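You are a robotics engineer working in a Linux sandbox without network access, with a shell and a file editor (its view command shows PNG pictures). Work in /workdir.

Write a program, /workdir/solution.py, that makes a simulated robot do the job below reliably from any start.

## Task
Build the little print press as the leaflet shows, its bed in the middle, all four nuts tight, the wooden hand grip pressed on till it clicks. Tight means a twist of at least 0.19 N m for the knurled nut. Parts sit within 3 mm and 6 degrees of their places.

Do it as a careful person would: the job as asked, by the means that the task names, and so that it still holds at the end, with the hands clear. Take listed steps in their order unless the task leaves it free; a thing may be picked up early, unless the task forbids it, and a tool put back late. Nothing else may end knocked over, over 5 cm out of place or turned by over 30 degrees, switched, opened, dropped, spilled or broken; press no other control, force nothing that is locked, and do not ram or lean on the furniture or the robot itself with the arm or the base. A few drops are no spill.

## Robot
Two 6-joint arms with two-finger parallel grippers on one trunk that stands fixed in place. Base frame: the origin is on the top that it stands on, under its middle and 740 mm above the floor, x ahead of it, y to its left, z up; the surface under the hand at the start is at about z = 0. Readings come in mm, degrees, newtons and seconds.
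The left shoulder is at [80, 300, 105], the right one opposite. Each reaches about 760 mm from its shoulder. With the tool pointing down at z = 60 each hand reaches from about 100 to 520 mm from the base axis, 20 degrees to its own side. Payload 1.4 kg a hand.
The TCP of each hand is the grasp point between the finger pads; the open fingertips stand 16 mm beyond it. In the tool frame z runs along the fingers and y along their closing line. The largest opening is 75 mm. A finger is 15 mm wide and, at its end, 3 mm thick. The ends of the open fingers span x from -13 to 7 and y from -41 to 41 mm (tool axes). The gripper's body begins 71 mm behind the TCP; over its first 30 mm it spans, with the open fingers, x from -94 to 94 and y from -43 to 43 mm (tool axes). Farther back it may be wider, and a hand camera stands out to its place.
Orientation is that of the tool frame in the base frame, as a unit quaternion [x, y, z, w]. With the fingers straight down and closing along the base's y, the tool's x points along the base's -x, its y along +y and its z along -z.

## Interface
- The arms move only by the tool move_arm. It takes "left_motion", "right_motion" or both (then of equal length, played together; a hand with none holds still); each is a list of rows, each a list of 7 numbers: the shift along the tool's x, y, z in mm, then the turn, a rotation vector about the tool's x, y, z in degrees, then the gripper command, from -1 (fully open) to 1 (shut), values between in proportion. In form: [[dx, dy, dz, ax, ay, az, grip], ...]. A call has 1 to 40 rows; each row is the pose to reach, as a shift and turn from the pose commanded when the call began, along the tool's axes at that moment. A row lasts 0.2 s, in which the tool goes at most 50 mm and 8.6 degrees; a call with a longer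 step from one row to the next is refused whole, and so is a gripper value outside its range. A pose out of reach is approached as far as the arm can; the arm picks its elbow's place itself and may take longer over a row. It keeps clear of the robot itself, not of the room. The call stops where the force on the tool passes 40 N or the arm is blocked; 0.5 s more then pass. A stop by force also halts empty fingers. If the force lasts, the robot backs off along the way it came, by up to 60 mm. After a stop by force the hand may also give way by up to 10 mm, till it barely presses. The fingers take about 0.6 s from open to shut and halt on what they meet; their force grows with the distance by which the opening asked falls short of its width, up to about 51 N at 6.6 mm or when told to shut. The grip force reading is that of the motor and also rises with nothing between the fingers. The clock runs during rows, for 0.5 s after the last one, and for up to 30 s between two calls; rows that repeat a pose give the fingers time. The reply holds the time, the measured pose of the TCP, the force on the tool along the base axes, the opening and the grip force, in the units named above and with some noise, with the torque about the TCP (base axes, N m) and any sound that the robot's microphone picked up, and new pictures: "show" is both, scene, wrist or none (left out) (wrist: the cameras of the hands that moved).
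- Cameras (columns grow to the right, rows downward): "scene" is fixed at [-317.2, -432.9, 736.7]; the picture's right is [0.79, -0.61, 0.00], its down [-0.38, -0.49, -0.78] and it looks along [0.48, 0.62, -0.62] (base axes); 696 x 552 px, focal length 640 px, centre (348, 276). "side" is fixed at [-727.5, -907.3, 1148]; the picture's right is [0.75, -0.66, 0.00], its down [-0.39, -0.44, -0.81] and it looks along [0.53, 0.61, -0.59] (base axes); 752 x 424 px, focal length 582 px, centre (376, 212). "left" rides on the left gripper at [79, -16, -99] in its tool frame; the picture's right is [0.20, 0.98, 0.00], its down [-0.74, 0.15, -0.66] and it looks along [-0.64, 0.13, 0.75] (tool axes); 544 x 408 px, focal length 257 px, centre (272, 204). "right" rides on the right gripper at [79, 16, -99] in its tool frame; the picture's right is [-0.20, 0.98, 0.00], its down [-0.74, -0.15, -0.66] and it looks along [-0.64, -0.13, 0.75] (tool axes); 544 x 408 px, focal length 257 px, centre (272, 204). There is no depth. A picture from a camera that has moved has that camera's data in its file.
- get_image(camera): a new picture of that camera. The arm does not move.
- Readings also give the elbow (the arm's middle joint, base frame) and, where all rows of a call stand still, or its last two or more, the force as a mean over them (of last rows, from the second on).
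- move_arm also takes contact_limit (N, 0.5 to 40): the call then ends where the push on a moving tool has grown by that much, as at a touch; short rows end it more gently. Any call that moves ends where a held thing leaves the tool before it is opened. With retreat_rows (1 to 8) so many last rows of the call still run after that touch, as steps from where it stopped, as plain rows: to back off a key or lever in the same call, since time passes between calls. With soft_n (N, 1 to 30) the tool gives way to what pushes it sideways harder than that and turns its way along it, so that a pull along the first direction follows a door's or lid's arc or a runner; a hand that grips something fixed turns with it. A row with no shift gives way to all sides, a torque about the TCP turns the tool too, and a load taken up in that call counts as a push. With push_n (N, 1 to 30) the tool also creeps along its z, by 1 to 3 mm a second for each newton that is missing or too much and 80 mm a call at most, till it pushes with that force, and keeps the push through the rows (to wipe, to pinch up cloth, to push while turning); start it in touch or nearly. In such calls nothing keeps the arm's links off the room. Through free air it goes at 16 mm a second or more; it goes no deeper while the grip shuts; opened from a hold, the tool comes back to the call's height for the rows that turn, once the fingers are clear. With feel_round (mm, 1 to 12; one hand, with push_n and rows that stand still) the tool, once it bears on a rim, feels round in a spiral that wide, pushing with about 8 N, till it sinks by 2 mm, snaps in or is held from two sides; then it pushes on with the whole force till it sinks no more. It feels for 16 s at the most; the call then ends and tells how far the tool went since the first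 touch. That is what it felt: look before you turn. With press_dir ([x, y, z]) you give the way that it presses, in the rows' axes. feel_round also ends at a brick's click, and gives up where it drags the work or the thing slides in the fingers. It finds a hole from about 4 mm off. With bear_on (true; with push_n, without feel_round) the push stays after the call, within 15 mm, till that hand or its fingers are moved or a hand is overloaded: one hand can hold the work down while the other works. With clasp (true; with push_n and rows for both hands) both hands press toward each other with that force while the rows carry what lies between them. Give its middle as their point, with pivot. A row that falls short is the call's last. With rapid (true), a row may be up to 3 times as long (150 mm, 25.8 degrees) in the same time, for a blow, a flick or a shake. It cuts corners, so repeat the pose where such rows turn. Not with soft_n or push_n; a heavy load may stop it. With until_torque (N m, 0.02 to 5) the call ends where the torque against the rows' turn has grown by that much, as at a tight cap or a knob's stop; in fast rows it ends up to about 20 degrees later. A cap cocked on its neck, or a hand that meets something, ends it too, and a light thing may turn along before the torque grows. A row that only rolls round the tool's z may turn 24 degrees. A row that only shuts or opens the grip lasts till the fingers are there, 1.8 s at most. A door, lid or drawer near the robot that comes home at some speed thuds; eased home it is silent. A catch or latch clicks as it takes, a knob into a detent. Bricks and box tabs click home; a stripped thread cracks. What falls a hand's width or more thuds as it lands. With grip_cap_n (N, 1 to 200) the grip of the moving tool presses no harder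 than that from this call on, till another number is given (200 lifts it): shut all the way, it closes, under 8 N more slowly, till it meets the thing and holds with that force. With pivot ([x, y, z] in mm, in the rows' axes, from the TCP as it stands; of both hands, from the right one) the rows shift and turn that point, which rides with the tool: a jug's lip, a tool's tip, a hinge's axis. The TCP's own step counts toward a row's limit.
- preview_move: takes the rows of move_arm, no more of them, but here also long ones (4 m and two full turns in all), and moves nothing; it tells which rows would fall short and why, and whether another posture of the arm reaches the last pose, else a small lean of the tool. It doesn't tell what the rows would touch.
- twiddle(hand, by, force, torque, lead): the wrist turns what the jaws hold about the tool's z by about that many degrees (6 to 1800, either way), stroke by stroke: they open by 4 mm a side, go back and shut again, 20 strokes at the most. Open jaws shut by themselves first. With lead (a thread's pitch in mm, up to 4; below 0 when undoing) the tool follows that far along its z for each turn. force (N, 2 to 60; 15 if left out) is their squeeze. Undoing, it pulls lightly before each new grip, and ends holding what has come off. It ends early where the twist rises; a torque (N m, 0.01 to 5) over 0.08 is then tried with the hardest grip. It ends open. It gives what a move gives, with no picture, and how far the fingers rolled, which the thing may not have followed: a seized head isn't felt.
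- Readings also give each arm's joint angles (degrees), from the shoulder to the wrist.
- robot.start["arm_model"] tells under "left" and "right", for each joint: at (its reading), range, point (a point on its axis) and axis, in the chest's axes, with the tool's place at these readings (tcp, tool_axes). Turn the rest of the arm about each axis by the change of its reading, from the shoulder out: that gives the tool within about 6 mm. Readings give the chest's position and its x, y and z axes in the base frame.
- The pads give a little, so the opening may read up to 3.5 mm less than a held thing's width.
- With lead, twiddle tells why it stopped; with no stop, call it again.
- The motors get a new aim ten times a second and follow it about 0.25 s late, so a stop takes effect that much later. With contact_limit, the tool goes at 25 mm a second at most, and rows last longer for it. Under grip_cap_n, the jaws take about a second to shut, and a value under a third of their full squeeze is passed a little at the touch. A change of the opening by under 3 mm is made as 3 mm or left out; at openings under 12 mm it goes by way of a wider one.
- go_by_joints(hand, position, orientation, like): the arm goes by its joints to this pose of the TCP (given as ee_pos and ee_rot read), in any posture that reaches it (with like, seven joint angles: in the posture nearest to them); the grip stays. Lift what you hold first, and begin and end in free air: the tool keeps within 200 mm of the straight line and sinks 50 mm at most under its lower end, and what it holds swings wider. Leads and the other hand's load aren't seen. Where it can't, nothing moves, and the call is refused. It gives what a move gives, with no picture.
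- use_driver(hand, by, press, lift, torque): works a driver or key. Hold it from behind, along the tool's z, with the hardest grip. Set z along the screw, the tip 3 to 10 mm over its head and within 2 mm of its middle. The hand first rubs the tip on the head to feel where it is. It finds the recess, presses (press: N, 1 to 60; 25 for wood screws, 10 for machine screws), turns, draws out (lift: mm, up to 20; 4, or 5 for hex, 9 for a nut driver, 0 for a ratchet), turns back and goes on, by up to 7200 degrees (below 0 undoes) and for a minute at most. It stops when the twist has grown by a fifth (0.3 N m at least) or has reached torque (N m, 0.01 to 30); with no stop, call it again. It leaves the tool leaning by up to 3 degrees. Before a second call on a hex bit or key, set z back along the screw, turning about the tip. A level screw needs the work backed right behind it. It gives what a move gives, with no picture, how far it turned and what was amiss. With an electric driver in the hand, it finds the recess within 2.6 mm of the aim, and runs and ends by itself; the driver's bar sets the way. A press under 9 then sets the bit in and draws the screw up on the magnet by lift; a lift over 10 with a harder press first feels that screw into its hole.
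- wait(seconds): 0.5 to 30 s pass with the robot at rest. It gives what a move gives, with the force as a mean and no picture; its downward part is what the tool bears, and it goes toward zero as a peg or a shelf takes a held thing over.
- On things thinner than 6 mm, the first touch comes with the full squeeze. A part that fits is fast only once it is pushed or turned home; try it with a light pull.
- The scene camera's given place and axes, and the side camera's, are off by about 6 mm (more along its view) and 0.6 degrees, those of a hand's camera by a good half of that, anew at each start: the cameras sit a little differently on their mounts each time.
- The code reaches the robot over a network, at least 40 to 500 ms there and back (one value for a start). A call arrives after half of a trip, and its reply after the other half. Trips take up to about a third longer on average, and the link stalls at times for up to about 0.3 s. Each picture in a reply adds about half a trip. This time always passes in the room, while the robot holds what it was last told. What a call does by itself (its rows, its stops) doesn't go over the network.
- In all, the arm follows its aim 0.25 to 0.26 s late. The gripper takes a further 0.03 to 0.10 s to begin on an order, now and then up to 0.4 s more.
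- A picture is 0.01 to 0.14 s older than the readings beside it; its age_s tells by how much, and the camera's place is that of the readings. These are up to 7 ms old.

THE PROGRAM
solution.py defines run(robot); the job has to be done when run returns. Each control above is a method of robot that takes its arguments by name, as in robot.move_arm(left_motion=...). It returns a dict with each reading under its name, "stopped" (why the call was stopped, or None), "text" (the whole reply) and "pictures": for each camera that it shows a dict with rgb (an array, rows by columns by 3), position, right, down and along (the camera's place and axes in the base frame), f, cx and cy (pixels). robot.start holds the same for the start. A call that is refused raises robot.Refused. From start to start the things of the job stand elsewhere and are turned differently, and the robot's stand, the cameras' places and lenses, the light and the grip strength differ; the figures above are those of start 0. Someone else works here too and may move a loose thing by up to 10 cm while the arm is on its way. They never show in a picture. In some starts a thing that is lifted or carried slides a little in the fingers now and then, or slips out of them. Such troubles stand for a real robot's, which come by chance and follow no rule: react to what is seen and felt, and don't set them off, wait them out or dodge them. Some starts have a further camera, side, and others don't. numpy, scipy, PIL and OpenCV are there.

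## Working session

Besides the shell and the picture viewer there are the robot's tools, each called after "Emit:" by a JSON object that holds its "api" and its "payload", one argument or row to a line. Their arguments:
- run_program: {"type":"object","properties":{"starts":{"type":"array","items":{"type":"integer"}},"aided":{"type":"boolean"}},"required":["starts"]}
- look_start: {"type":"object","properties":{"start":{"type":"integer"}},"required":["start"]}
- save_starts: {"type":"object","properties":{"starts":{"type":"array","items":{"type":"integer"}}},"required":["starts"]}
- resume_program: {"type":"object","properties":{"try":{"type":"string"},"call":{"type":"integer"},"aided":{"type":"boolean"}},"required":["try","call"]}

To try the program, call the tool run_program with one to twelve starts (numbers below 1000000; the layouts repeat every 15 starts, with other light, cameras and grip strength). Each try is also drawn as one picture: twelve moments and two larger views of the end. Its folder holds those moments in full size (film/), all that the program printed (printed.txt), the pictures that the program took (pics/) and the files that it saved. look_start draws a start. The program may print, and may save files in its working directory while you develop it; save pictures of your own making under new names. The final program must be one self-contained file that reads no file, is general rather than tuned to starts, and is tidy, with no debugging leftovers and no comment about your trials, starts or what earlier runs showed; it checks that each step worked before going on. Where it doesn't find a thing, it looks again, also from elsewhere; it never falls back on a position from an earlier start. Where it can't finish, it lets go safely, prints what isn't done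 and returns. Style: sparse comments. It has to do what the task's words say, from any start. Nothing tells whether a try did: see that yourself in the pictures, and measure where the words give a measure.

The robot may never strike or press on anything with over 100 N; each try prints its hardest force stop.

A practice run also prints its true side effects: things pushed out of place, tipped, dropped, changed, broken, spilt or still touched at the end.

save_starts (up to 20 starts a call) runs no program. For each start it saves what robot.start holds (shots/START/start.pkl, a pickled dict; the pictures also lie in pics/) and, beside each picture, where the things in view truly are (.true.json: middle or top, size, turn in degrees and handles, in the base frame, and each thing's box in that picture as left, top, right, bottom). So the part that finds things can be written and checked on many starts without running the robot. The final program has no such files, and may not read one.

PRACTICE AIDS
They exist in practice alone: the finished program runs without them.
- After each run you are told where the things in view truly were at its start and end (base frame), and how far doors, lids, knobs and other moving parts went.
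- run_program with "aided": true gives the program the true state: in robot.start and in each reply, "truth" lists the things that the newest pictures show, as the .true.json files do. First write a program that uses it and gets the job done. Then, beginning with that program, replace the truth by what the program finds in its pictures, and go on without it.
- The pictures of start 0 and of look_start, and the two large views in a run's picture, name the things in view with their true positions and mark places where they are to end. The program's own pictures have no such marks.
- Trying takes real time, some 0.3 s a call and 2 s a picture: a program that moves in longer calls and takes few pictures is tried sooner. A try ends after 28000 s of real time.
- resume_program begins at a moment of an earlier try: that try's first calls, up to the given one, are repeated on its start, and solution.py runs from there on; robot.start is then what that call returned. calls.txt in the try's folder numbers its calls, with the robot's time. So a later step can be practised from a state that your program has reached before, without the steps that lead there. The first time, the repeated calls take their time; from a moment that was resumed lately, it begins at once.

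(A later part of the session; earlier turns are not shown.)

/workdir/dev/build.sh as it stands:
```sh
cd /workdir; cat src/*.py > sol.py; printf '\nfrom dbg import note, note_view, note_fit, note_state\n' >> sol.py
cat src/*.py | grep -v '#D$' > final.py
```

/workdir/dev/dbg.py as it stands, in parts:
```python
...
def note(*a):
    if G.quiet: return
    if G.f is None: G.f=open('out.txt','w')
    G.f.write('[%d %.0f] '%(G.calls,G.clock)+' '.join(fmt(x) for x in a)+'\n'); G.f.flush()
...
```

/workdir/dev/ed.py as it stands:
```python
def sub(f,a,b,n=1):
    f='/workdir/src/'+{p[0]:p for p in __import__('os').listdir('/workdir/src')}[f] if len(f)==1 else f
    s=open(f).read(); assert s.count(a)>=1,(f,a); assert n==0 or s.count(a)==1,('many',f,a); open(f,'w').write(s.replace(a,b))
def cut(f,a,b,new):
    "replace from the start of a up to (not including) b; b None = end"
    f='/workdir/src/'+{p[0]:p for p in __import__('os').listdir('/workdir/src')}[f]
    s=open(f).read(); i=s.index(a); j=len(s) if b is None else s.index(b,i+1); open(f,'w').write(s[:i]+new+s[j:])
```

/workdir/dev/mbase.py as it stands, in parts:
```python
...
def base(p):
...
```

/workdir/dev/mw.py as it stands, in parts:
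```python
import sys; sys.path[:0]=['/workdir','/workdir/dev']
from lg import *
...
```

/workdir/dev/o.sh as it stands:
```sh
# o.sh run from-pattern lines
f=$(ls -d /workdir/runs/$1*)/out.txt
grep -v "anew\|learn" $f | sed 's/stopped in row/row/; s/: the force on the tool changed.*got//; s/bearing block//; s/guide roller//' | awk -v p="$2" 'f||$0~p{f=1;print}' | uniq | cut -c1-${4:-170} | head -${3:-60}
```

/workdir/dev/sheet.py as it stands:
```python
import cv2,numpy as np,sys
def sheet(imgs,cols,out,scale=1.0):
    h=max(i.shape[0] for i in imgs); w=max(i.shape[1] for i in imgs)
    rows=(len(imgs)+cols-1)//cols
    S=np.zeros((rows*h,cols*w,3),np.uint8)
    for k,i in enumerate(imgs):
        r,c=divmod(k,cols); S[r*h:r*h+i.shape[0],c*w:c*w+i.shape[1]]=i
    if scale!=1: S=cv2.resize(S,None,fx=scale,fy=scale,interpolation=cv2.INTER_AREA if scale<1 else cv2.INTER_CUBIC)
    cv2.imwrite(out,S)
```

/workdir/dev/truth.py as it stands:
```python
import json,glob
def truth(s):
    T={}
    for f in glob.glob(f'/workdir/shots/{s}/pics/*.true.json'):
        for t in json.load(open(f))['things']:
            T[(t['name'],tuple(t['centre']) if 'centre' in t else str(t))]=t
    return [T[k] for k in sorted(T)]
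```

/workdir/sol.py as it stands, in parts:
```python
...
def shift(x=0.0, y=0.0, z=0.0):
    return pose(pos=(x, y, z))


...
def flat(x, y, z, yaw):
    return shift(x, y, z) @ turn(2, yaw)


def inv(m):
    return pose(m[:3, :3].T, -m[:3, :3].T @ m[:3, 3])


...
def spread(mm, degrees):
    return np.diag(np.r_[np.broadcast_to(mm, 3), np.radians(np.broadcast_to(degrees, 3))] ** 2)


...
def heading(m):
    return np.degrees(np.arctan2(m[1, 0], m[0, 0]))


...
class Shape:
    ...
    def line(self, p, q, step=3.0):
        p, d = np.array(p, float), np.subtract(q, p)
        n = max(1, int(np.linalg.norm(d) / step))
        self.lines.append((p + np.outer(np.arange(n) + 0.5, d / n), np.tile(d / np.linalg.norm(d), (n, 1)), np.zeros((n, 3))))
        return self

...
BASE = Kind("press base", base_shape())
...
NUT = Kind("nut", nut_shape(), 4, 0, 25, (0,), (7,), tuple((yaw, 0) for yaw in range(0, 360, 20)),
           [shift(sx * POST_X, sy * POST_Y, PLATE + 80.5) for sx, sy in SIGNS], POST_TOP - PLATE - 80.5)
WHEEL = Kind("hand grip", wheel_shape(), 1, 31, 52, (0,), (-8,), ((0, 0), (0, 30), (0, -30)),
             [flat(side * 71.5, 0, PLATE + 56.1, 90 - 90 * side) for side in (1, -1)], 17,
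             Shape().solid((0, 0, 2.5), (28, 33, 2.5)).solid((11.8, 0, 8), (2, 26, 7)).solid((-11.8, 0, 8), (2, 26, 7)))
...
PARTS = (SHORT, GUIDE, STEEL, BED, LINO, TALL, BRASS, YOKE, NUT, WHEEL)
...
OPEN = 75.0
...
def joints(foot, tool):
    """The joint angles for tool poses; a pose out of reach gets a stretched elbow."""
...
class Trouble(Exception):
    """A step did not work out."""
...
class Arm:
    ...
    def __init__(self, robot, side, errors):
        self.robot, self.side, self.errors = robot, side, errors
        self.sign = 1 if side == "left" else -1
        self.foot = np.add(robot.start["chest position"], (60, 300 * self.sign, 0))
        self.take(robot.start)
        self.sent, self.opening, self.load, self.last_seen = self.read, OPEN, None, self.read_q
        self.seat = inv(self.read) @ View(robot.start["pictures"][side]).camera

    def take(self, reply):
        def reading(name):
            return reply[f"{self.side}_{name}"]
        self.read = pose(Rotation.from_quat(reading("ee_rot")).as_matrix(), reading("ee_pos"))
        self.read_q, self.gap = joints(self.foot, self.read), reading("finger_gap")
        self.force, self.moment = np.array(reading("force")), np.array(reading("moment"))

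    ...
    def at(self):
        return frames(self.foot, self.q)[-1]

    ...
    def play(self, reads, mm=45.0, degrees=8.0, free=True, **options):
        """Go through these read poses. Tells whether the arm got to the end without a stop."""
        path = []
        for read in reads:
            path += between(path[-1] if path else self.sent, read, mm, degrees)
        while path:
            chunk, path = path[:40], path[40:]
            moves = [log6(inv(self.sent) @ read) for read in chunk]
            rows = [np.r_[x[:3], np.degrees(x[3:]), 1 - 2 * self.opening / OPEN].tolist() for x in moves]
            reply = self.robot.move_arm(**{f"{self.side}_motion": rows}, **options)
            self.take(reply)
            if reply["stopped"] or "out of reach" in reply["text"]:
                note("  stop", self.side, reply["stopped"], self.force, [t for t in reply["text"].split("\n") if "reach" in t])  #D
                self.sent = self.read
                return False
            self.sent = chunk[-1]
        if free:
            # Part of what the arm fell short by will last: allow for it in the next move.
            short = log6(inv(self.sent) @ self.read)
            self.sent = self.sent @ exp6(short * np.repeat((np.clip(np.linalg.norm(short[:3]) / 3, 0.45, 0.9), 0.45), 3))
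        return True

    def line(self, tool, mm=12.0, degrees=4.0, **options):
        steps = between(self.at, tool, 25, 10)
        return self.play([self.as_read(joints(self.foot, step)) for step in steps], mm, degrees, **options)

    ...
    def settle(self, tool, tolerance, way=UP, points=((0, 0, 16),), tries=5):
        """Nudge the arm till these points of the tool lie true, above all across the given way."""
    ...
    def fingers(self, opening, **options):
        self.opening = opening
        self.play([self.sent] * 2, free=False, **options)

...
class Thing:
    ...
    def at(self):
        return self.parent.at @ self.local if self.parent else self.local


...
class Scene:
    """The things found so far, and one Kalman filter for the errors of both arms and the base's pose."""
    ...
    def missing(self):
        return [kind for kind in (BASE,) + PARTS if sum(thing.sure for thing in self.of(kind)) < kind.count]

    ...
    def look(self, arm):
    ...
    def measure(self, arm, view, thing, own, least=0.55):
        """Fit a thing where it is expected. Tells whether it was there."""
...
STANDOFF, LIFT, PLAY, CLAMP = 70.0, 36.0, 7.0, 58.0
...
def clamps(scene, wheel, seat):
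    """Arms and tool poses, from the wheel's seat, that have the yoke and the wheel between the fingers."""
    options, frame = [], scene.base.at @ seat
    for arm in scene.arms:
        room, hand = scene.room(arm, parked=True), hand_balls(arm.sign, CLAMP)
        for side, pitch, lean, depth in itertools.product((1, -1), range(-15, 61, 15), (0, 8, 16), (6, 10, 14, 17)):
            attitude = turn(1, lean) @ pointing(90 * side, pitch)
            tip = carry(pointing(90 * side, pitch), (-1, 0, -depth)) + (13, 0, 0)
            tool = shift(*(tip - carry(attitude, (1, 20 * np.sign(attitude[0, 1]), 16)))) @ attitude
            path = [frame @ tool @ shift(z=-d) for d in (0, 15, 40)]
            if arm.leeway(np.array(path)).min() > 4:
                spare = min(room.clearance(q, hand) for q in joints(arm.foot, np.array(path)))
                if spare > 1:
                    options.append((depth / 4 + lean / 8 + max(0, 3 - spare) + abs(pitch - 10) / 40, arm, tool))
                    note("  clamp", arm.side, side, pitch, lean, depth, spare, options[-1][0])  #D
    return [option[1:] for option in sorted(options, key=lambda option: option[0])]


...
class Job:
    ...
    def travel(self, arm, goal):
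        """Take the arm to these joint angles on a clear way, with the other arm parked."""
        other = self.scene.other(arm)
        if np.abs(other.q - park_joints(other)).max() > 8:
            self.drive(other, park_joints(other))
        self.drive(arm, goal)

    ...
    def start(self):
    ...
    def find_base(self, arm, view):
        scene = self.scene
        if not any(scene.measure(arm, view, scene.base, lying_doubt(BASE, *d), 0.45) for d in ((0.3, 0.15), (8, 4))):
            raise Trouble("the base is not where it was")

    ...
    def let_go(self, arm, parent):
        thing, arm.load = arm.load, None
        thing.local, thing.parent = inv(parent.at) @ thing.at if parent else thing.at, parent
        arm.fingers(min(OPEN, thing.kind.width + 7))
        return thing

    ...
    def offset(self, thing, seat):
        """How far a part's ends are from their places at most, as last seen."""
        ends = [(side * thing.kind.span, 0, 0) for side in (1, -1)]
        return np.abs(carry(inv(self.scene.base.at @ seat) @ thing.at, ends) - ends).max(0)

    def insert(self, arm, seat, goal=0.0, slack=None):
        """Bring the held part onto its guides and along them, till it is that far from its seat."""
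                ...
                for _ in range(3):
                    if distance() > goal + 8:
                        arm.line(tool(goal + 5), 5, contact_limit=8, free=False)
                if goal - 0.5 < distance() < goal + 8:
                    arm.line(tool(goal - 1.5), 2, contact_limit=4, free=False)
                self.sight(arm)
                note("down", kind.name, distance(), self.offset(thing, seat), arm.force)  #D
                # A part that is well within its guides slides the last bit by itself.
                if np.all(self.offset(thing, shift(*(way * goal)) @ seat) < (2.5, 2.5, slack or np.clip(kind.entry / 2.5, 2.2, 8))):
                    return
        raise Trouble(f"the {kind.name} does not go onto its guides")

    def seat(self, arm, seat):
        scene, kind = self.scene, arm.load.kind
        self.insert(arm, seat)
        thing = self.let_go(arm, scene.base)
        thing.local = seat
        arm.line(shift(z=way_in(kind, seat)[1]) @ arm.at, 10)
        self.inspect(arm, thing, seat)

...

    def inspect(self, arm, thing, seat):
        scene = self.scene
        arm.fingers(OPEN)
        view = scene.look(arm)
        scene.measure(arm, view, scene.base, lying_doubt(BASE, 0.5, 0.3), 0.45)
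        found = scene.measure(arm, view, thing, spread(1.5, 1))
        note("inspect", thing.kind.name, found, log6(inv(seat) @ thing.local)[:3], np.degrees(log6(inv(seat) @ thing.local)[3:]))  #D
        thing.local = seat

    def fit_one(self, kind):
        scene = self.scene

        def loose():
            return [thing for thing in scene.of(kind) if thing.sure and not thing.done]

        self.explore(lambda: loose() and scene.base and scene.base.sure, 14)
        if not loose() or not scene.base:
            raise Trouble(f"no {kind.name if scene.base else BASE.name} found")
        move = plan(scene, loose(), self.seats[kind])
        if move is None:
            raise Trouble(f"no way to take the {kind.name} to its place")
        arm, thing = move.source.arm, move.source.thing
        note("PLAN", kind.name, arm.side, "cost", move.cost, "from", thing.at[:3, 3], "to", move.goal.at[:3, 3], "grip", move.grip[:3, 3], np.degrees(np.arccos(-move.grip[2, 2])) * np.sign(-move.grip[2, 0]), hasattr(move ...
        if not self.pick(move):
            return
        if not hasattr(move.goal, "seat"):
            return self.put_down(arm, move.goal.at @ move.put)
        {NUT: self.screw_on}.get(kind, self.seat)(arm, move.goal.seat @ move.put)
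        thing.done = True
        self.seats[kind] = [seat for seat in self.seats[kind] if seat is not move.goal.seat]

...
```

Emit:
{"api": "resume_program", "payload": {
  "try": "021_start3",
  "call": 768
}}

```text
start 3: the program ran to its end; ended at 1447 s after 54 calls; force stops 0; side effects: none; picture: runs/023_start3/film.png
truly, at the start (base frame, mm): press base middle [330.0, 34.0, 55.0], turned -3.0 degrees; short bearing block middle [178.0, 31.0, 11.0], turned -22.0 degrees; short bearing block middle [465.0, 311.0, 11.0], turned -144.0 degrees; tall bearing block middle [272.0, 474.0, 19.0], turned 133.0 degrees; tall bearing block middle [455.0, 40.0, 19.0], turned -180.0 degrees; yoke middle [172.0, 271.0, 10.0], turned 127.0 degrees; yoke middle [169.0, 438.0, 10.0], turned 156.0 degrees; plain steel roller middle [225.0, -215.0, 22.0], turned 90.0 degrees; brass drive roller middle [285.0, -225.0, 22.0], turned 90.0 degrees; white guide roller middle [361.0, -203.0, 11.0], turned 42.0 degrees; white guide roller middle [390.0, -215.0, 21.0], turned 90.0 degrees; press bed middle [370.0, 310.0, 17.0], turned 0.0 degrees; lino block middle [143.0, 128.0, 4.0], turned 167.0 degrees; knurled nut middle [443.0, -386.0, 8.0], turned 100.0 degrees; knurled nut middle [387.0, -328.0, 8.0], turned -69.0 degrees; knurled nut middle [168.0, -147.0, 8.0], turned 129.0 degrees
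truly, at the end (base frame, mm): press base middle [330.0, 34.0, 55.0], turned -3.0 degrees; short bearing block middle [278.0, 37.0, 25.0], turned -3.0 degrees; short bearing block middle [383.0, 31.0, 25.0], turned 177.0 degrees; tall bearing block middle [277.0, 37.0, 55.0], turned -3.0 degrees; tall bearing block middle [383.0, 31.0, 55.0], turned 177.0 degrees; yoke middle [383.0, 32.0, 85.0], turned -3.0 degrees; yoke middle [277.0, 38.0, 85.0], turned -3.0 degrees; plain steel roller middle [331.0, 34.0, 31.0], turned -172.0 degrees; brass drive roller middle [322.0, 35.0, 70.0], turned -94.0 degrees; white guide roller middle [334.0, 99.0, 38.0], turned 87.0 degrees; press bed middle [330.0, 34.0, 48.0], turned 177.0 degrees; lino block middle [329.0, 34.0, 53.0], turned 177.0 degrees; knurled nut middle [383.0, 60.0, 102.0], turned 124.0 degrees; knurled nut middle [380.0, 4.0, 102.0], turned -42.0 degrees; knurled nut middle [277.0, 9.0, 102.0], turned 178.0 degrees; knurled nut middle [280.0, 65.0, 102.0], turned 139.0 degrees
```

```bash
cd /workdir; sh dev/o.sh 023_start3 PLAN 900 200 | grep -v "view\|measure [pn]\|clamp" | head -70; grep clamp runs/023_start3/out.txt | sort -k10 -n | head -12
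```

```text
[768 0] PLAN right 2.28 [ 236.99 -372.95   31.  ] [257.59  40.82  70.84] True -10.00 [-0.98  0.    0.17] [0. 0. 1.]
[772 1360]    measure hand grip q 0.85 c 0.99 s 0.88 [ 232.2 -371.9   33.4] yaw -89.0 far 192
[778 1368] grip hand grip gap 51.30 off [0.29 1.07 0.99]
[783 1383]    measure hand grip q 0.89 c 0.89 s 0.60 [217.4  40.7  73.9] yaw 176.5 far 131
[783 1383] seen True [40.01  3.84  2.04] [ 0.63 -0.85  0.32] [-0.3 -0.3 -0.3] [-0.04  0.    0.  ] base [327.78  37.77]
[786 1386]    measure hand grip q 0.81 c 0.73 s 0.51 [235.2  40.6  68.4] yaw 175.6 far 131
[786 1386] seen True [21.68  2.42 -2.57] [ 0.38 -0.35 -0.85] [-0.5 -0.3 -0.5] [-0.02  0.02 -0.02] base [327.95  37.57]
[791 1391] near 0.72 [19.97  0.21 -0.69] [ 0.02 -0.04  0.33]
[792 1394] in [6.16 1.13 0.06] [-0.   -0.14  0.21] [-1.   0.1  0.6]
[794 1395]    measure hand grip q 0.87 c 0.99 s 0.24 [250.7  41.   71.7] yaw 177.1 far 130
[794 1395] seen True [6.57 0.61 0.4 ] [ 0.03 -1.37  0.19] [-0.3 -0.3  0.1] [0.05 0.04 0.02] base [328.05  37.51]
[797 1399]    measure hand grip q 0.87 c 1.00 s 0.23 [256.7  41.   70.9] yaw 176.7 far 131
[797 1399] seen True [0.61 0.44 0.09] [-0.05 -0.46  0.09] [-2.1 -0.3  2. ] [-0.03  0.04 -0.05] base [328.18  37.46]
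[801 1404]    measure hand grip q 0.96 c 0.98 s 0.45 [255.9  41.3  71.6] yaw 176.4 far 173
[801 1404] look True [ 1.91  0.11 -0.01] [ 0.    0.65 -0.3 ] base [327.94  37.63]
[806 1423]    measure hand grip q 0.86 c 0.63 s 1.00 [256.   42.3  70.7] yaw 176.0 far 180
[806 1423] look True [ 1.42 -0.13 -0.2 ] [-0.   0.2 -0.6] base [328.06  37.93]
[810 1428]    measure hand grip q 0.76 c 0.63 s 1.00 [256.3  42.4  70.8] yaw 176.0 far 145
[810 1428] look True [ 1.19 -0.29 -0.36] [-0.    0.11 -0.73] base [328.06  37.95]
[811 1434] squeeze 8 41.00 7.20 [-0.1 -0.4  1.8]
[812 1436] squeeze 14 40.50 12.50 [ 1.3 -0.1  0.6]
[813 1437] SOUND ['heard: snap']
[813 1437] squeeze 20 39.20 20.10 [1.3 1.  4.2]
[814 1438] squeeze 30 38.60 29.90 [1.9 1.1 1.5]
[815 1439] squeeze 45 38.60 40.30 [ 2.5 -0.1  4.1]
[816 1440] squeeze 200 38.30 51.40 [3.6 0.7 1.3]
[818 1441]    measure hand grip q 0.73 c 0.65 s 0.83 [257.7  42.3  71.4] yaw 175.0 far 143
[818 1441] look True [-0.33 -0.32 -0.38] [-0.02 -1.97 -1.56] base [327.95  37.84]
[822 1446]    measure hand grip q 0.80 c 0.73 s 1.00 [257.9  42.7  70.8] yaw 176.4 far 186
[822 1446] look True [-0.45 -0.47 -0.49] [-0.01 -0.46 -0.66] base [328.04  37.92]
[801 1404]   clamp left 1 15 16 6 3.20 3.62
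[801 1404]   clamp left 1 15 8 10 3.70 3.62
[801 1404]   clamp right -1 15 16 6 3.20 3.62
[801 1404]   clamp right -1 15 8 10 3.70 3.62
[801 1404]   clamp left 1 15 0 17 4.15 4.38
[801 1404]   clamp right -1 15 0 17 4.15 4.38
[801 1404]   clamp left 1 15 16 10 5.15 4.62
[801 1404]   clamp left 1 15 8 14 6.04 4.62
[801 1404]   clamp right -1 15 16 10 5.15 4.62
[801 1404]   clamp right -1 15 8 14 6.04 4.62
[801 1404]   clamp left 1 30 0 17 4.05 4.75
[801 1404]   clamp right -1 30 0 17 4.05 4.75
```

```bash
cd /workdir; ls runs/002_start3/pics runs/003_start3/pics v | head -90 | tr '\n' ' '
```

```text
runs/002_start3/pics: 000_left.json 000_left.png 000_right.json 000_right.png 000_scene.json 000_scene.png 000_side.json 000_side.png  runs/003_start3/pics: 000_left.json 000_left.png 000_right.json 000_right.png 000_scene.json 000_scene.png 000_side.json 000_side.png 001_left.json 001_left.png 002_left.json 002_left.png 003_left.json 003_left.png 004_left.json 004_left.png 006_left.json 006_left.png 007_left.json 007_left.png 008_left.json 008_left.png 010_left.json 010_left.png 011_left.json 011_left.png 012_left.json 012_left.png  v: V13.pkl a.png b.png c.png 
```

```bash
cd /workdir; python - <<'E'
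import sys; sys.path[:0]=['dev']
from lg import *
import json
ims=[]
for f in sorted(glob.glob('runs/003_start3/pics/0*_left.png'))[1:]:
    im=cv2.imread(f)[::-1,::-1].copy(); cv2.putText(im,f[-12:-9],(5,25),0,.8,(0,255,0),2); ims.append(im)
sheet(ims,4,'v/a.png',.55)
E
```

```text
(no output)
```

View /workdir/v/a.png

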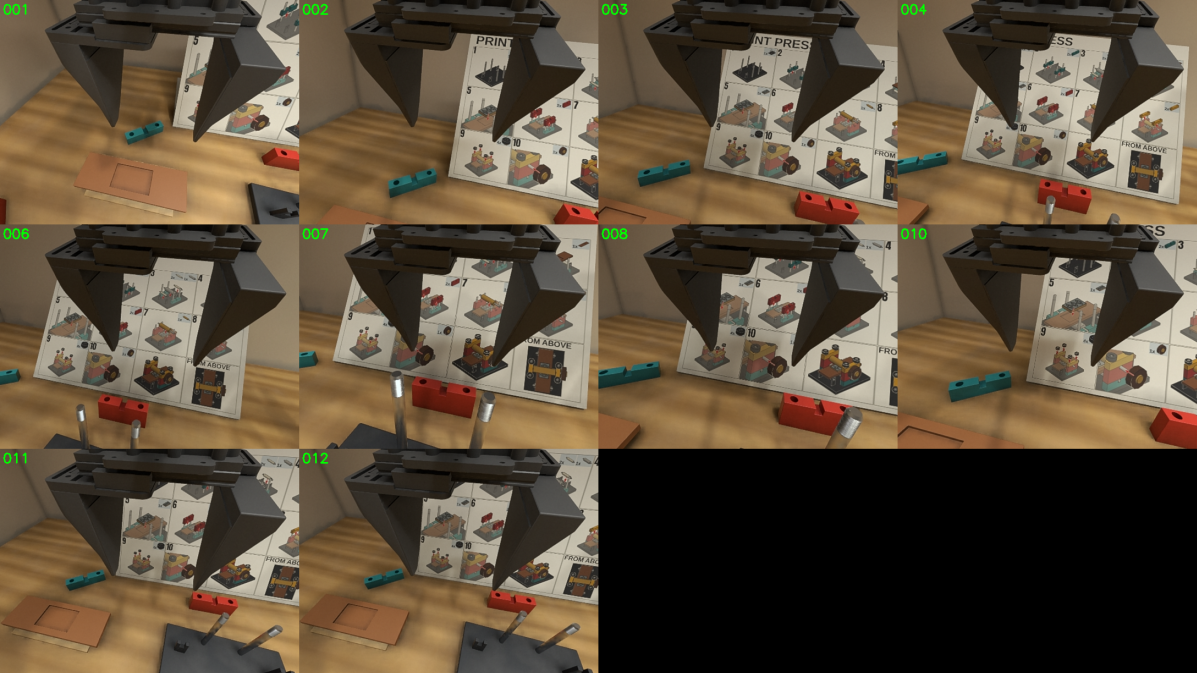

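```bash
cd /workdir; python - <<'E'
import sys; sys.path[:0]=['dev']
from lg import *
a=cv2.imread('runs/003_start3/pics/007_left.png')[::-1,::-1]; b=cv2.imread('runs/003_start3/pics/008_left.png')[::-1,::-1]
f=lambda im: cv2.resize((255*(im/255.)**.75).astype('u1'),None,fx=4,fy=4,interpolation=cv2.INTER_CUBIC)
sheet([f(a[190:320,370:520]),f(b[160:290,230:480])],2,'v/a.png',.7)
E
```

```text
(no output)
```

View /workdir/v/a.png

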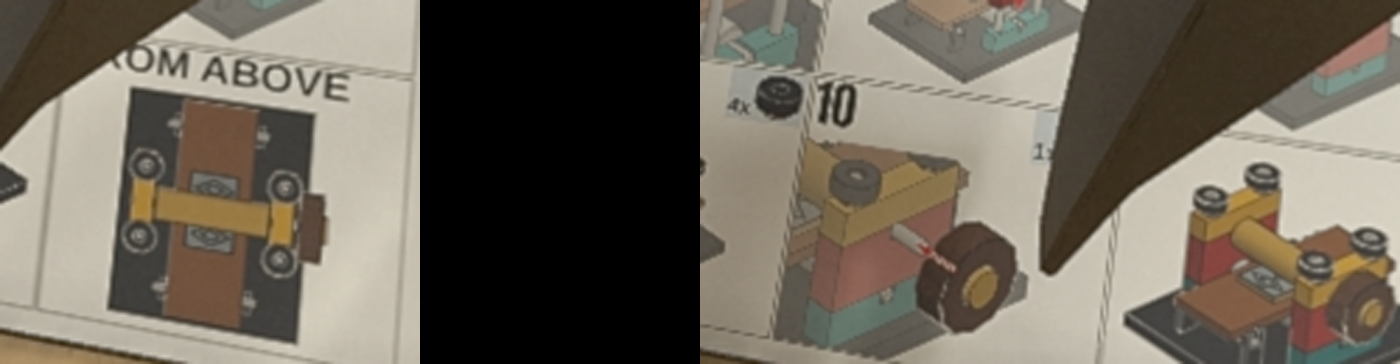

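```bash
cd /workdir; python - <<'E'
import sys; sys.path.insert(0,'dev')
from truth import truth
for s in range(15):
    T=truth(s); b=[t for t in T if t['name']=='press base'][0]; br=[t for t in T if 'brass' in t['name']][0]
    print(s,b['centre'][:2],b['yaw'],'brass',br['centre'],'whites',[t['centre'] for t in T if 'white' in t['name']],'bed',[(t['centre'][:2],t['yaw']) for t in T if 'bed' in t['name']])
E
python - <<'E'
import sys; sys.path.insert(0,'/workdir/dev')
from ed import *
sub('e','''            self.take(reply)
            if reply''','''            self.take(reply)
            self.heard += " ".join(line for line in reply["text"].splitlines() if line.startswith("heard"))
            if reply''')
sub('e','''self.read, OPEN, None, self.read_q
''','''self.read, OPEN, None, self.read_q
        self.heard = ""
''')
sub('h','''                if np.all(self.offset(thing, shift(*(way * goal)) @ seat) < (2.5, 2.5, slack or np.clip(kind.entry / 2.5, 2.2, 8))):''',
'''                limits = np.where(np.abs(way) > 0.5, slack or np.clip(kind.entry / 2.5, 2.2, 8), 2.5)
                if np.all(self.offset(thing, shift(*(way * goal)) @ seat) < limits):''')
sub('h','''    def inspect(self''','''    def press_on(self, arm, seat):
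        scene = self.scene
        self.insert(arm, seat, 1.5, 3.5)
        wheel = self.let_go(arm, scene.base)
        wheel.local = shift(x=1.5 * seat[0, 0]) @ seat
        arm.line(arm.at @ shift(z=-50))
        self.clamp(wheel, flat(*seat[:3, 3], heading(seat)))

    def clamp(self, wheel, seat):
        """Squeeze the wheel home against the yoke, so that the loose base is not pushed."""
        scene = self.scene
        for arm, grip in clamps(scene, wheel, seat)[:4]:
            def tool(distance):
                return scene.base.at @ seat @ grip @ shift(z=-distance)

            arm.opening = CLAMP
            self.travel(arm, joints(arm.foot, tool(40)))
            self.find_base(arm, scene.look(arm))
            arm.settle(tool(25), 1, tries=2)
            arm.line(tool(0), 4, contact_limit=6)
            arm.settle(tool(0), 0.8, tries=3)
            arm.heard = ""
            for force in (12, 30, 200):
                arm.fingers(0, grip_cap_n=force)
                note("squeeze", force, arm.gap)  #D
            arm.fingers(CLAMP)
            arm.line(tool(50))
            view = scene.look(arm)
            self.find_base(arm, view)
            seen = scene.measure(arm, view, wheel, spread((2, 0.3, 0.3), 1), 0.4)
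            left = (inv(seat) @ wheel.local)[0, 3]
            note("wheel", seen, left)  #D
            if "snap" in arm.heard or "click" in arm.heard:
                return
        raise Trouble("the hand grip does not click home")

    def inspect(self''')
sub('h','{NUT: self.screw_on}','{NUT: self.screw_on, WHEEL: self.press_on}')
sub('g','''                    note("  clamp", arm.side, side, pitch, lean, depth, spare, options[-1][0])  #D
''','')
E
cat > dev/exp.py <<'E'
import dbg,seed
from dbg import note
from sol import *
def fresh(spy):
    job=Job(spy); job.scene.missing=lambda: [BASE]+list(PARTS) if False else Scene.missing(job.scene) or [NUT]; job.start()
    for t in job.scene.things: dbg.note('THING',t.kind.name,t.at[:3,3],heading(t.at),t.sure)
E
sh dev/build.sh
```

```text
0 [228.0, 177.0] -38.0 brass [285.0, -25.0, 22.0] whites [[358.0, 1.0, 11.0], [390.0, -15.0, 21.0]] bed [([370.0, 510.0], 0.0)]
1 [199.0, -79.0] -83.0 brass [235.0, -275.0, 22.0] whites [[274.0, -252.0, 11.0], [315.0, -249.0, 11.0]] bed [([315.0, 268.0], -3.0)]
2 [348.0, 7.0] -84.0 brass [285.0, -225.0, 22.0] whites [[325.0, -235.0, 11.0], [360.0, -217.0, 11.0]] bed [([370.0, 310.0], 0.0)]
3 [330.0, 34.0] -3.0 brass [285.0, -225.0, 22.0] whites [[361.0, -203.0, 11.0], [390.0, -215.0, 21.0]] bed [([370.0, 310.0], 0.0)]
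4 [300.0, 113.0] -89.0 brass [285.0, -75.0, 22.0] whites [[326.0, -79.0, 11.0], [366.0, -59.0, 11.0]] bed [([376.0, 458.0], 1.0)]
5 [295.0, 100.0] -90.0 brass [285.0, -125.0, 22.0] whites [[323.0, -110.0, 11.0], [363.0, -112.0, 11.0]] bed [([370.0, 410.0], 0.0)]
6 [201.0, 27.0] -111.0 brass [285.0, -225.0, 22.0] whites [[340.0, -215.0, 21.0], [374.0, -235.0, 11.0]] bed [([365.0, 305.0], 0.0)]
7 [218.0, -70.0] -88.0 brass [285.0, -325.0, 22.0] whites [[325.0, -299.0, 11.0], [371.0, -328.0, 11.0]] bed [([370.0, 210.0], 0.0)]
8 [288.0, -18.0] -91.0 brass [285.0, -225.0, 22.0] whites [[360.0, -200.0, 11.0], [390.0, -215.0, 21.0]] bed [([370.0, 310.0], 0.0)]
9 [305.0, 26.0] 54.0 brass [285.0, -225.0, 22.0] whites [[352.0, -225.0, 11.0], [390.0, -215.0, 21.0]] bed [([370.0, 310.0], 0.0)]
10 [304.0, -207.0] -85.0 brass [285.0, -425.0, 22.0] whites [[360.0, -424.0, 11.0], [390.0, -415.0, 21.0]] bed [([370.0, 110.0], 0.0)]
11 [287.0, 86.0] 93.0 brass [235.0, -125.0, 22.0] whites [[272.0, -124.0, 11.0], [308.0, -136.0, 11.0]] bed [([320.0, 410.0], 0.0)]
12 [238.0, -9.0] 124.0 brass [285.0, -225.0, 22.0] whites [[353.0, -230.0, 11.0], [390.0, -215.0, 21.0]] bed [([369.0, 303.0], 1.0)]
13 [339.0, 238.0] -178.0 brass [285.0, -25.0, 22.0] whites [[340.0, -15.0, 21.0], [404.0, 5.0, 11.0]] bed [([370.0, 516.0], -3.0)]
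14 [358.0, -203.0] 171.0 brass [285.0, -425.0, 22.0] whites [[323.0, -400.0, 11.0], [366.0, -435.0, 11.0]] bed [([371.0, 116.0], 6.0)]
```

```bash
cd /workdir; ls; wc -l src/*; ls dev runs
```

```text
__pycache__
dev
final.py
pics
runs
shots
sol.py
solution.py
src
start0
v
  204 src/a_geom.py
  142 src/b_parts.py
  218 src/c_vision.py
  175 src/d_body.py
  136 src/e_arm.py
  276 src/f_scene.py
  211 src/g_plan.py
  348 src/h_job.py
 1710 total
dev:
__pycache__
build.sh
col.py
dbg.py
e.sh
ed.py
exp.py
fake.py
fit0.py
kin.py
lg.py
m2.py
m3.py
m4.py
m5.py
m6.py
m7.py
m8.py
m9.py
mbase.py
meas.py
mw.py
o.sh
parts_param.txt
plot.py
resume.txt
rob.py
seed.py
sheet.py
show.py
t1.py
t2.py
t3.py
t4.py
t5.py
t6.py
top.py
truth.py
vs.py

runs:
002_start3
003_start3
004_start3
005_start13
006_start13
007_start13
010_start1
011_start0
012_start0
012_start2
012_start3
013_start3
013_start4
014_start3
014_start4
015_start3
015_start4
016_start18
016_start3
017_start18
017_start3
018_start3
019_start3
020_start3
021_start3
022_start3
023_start3
```

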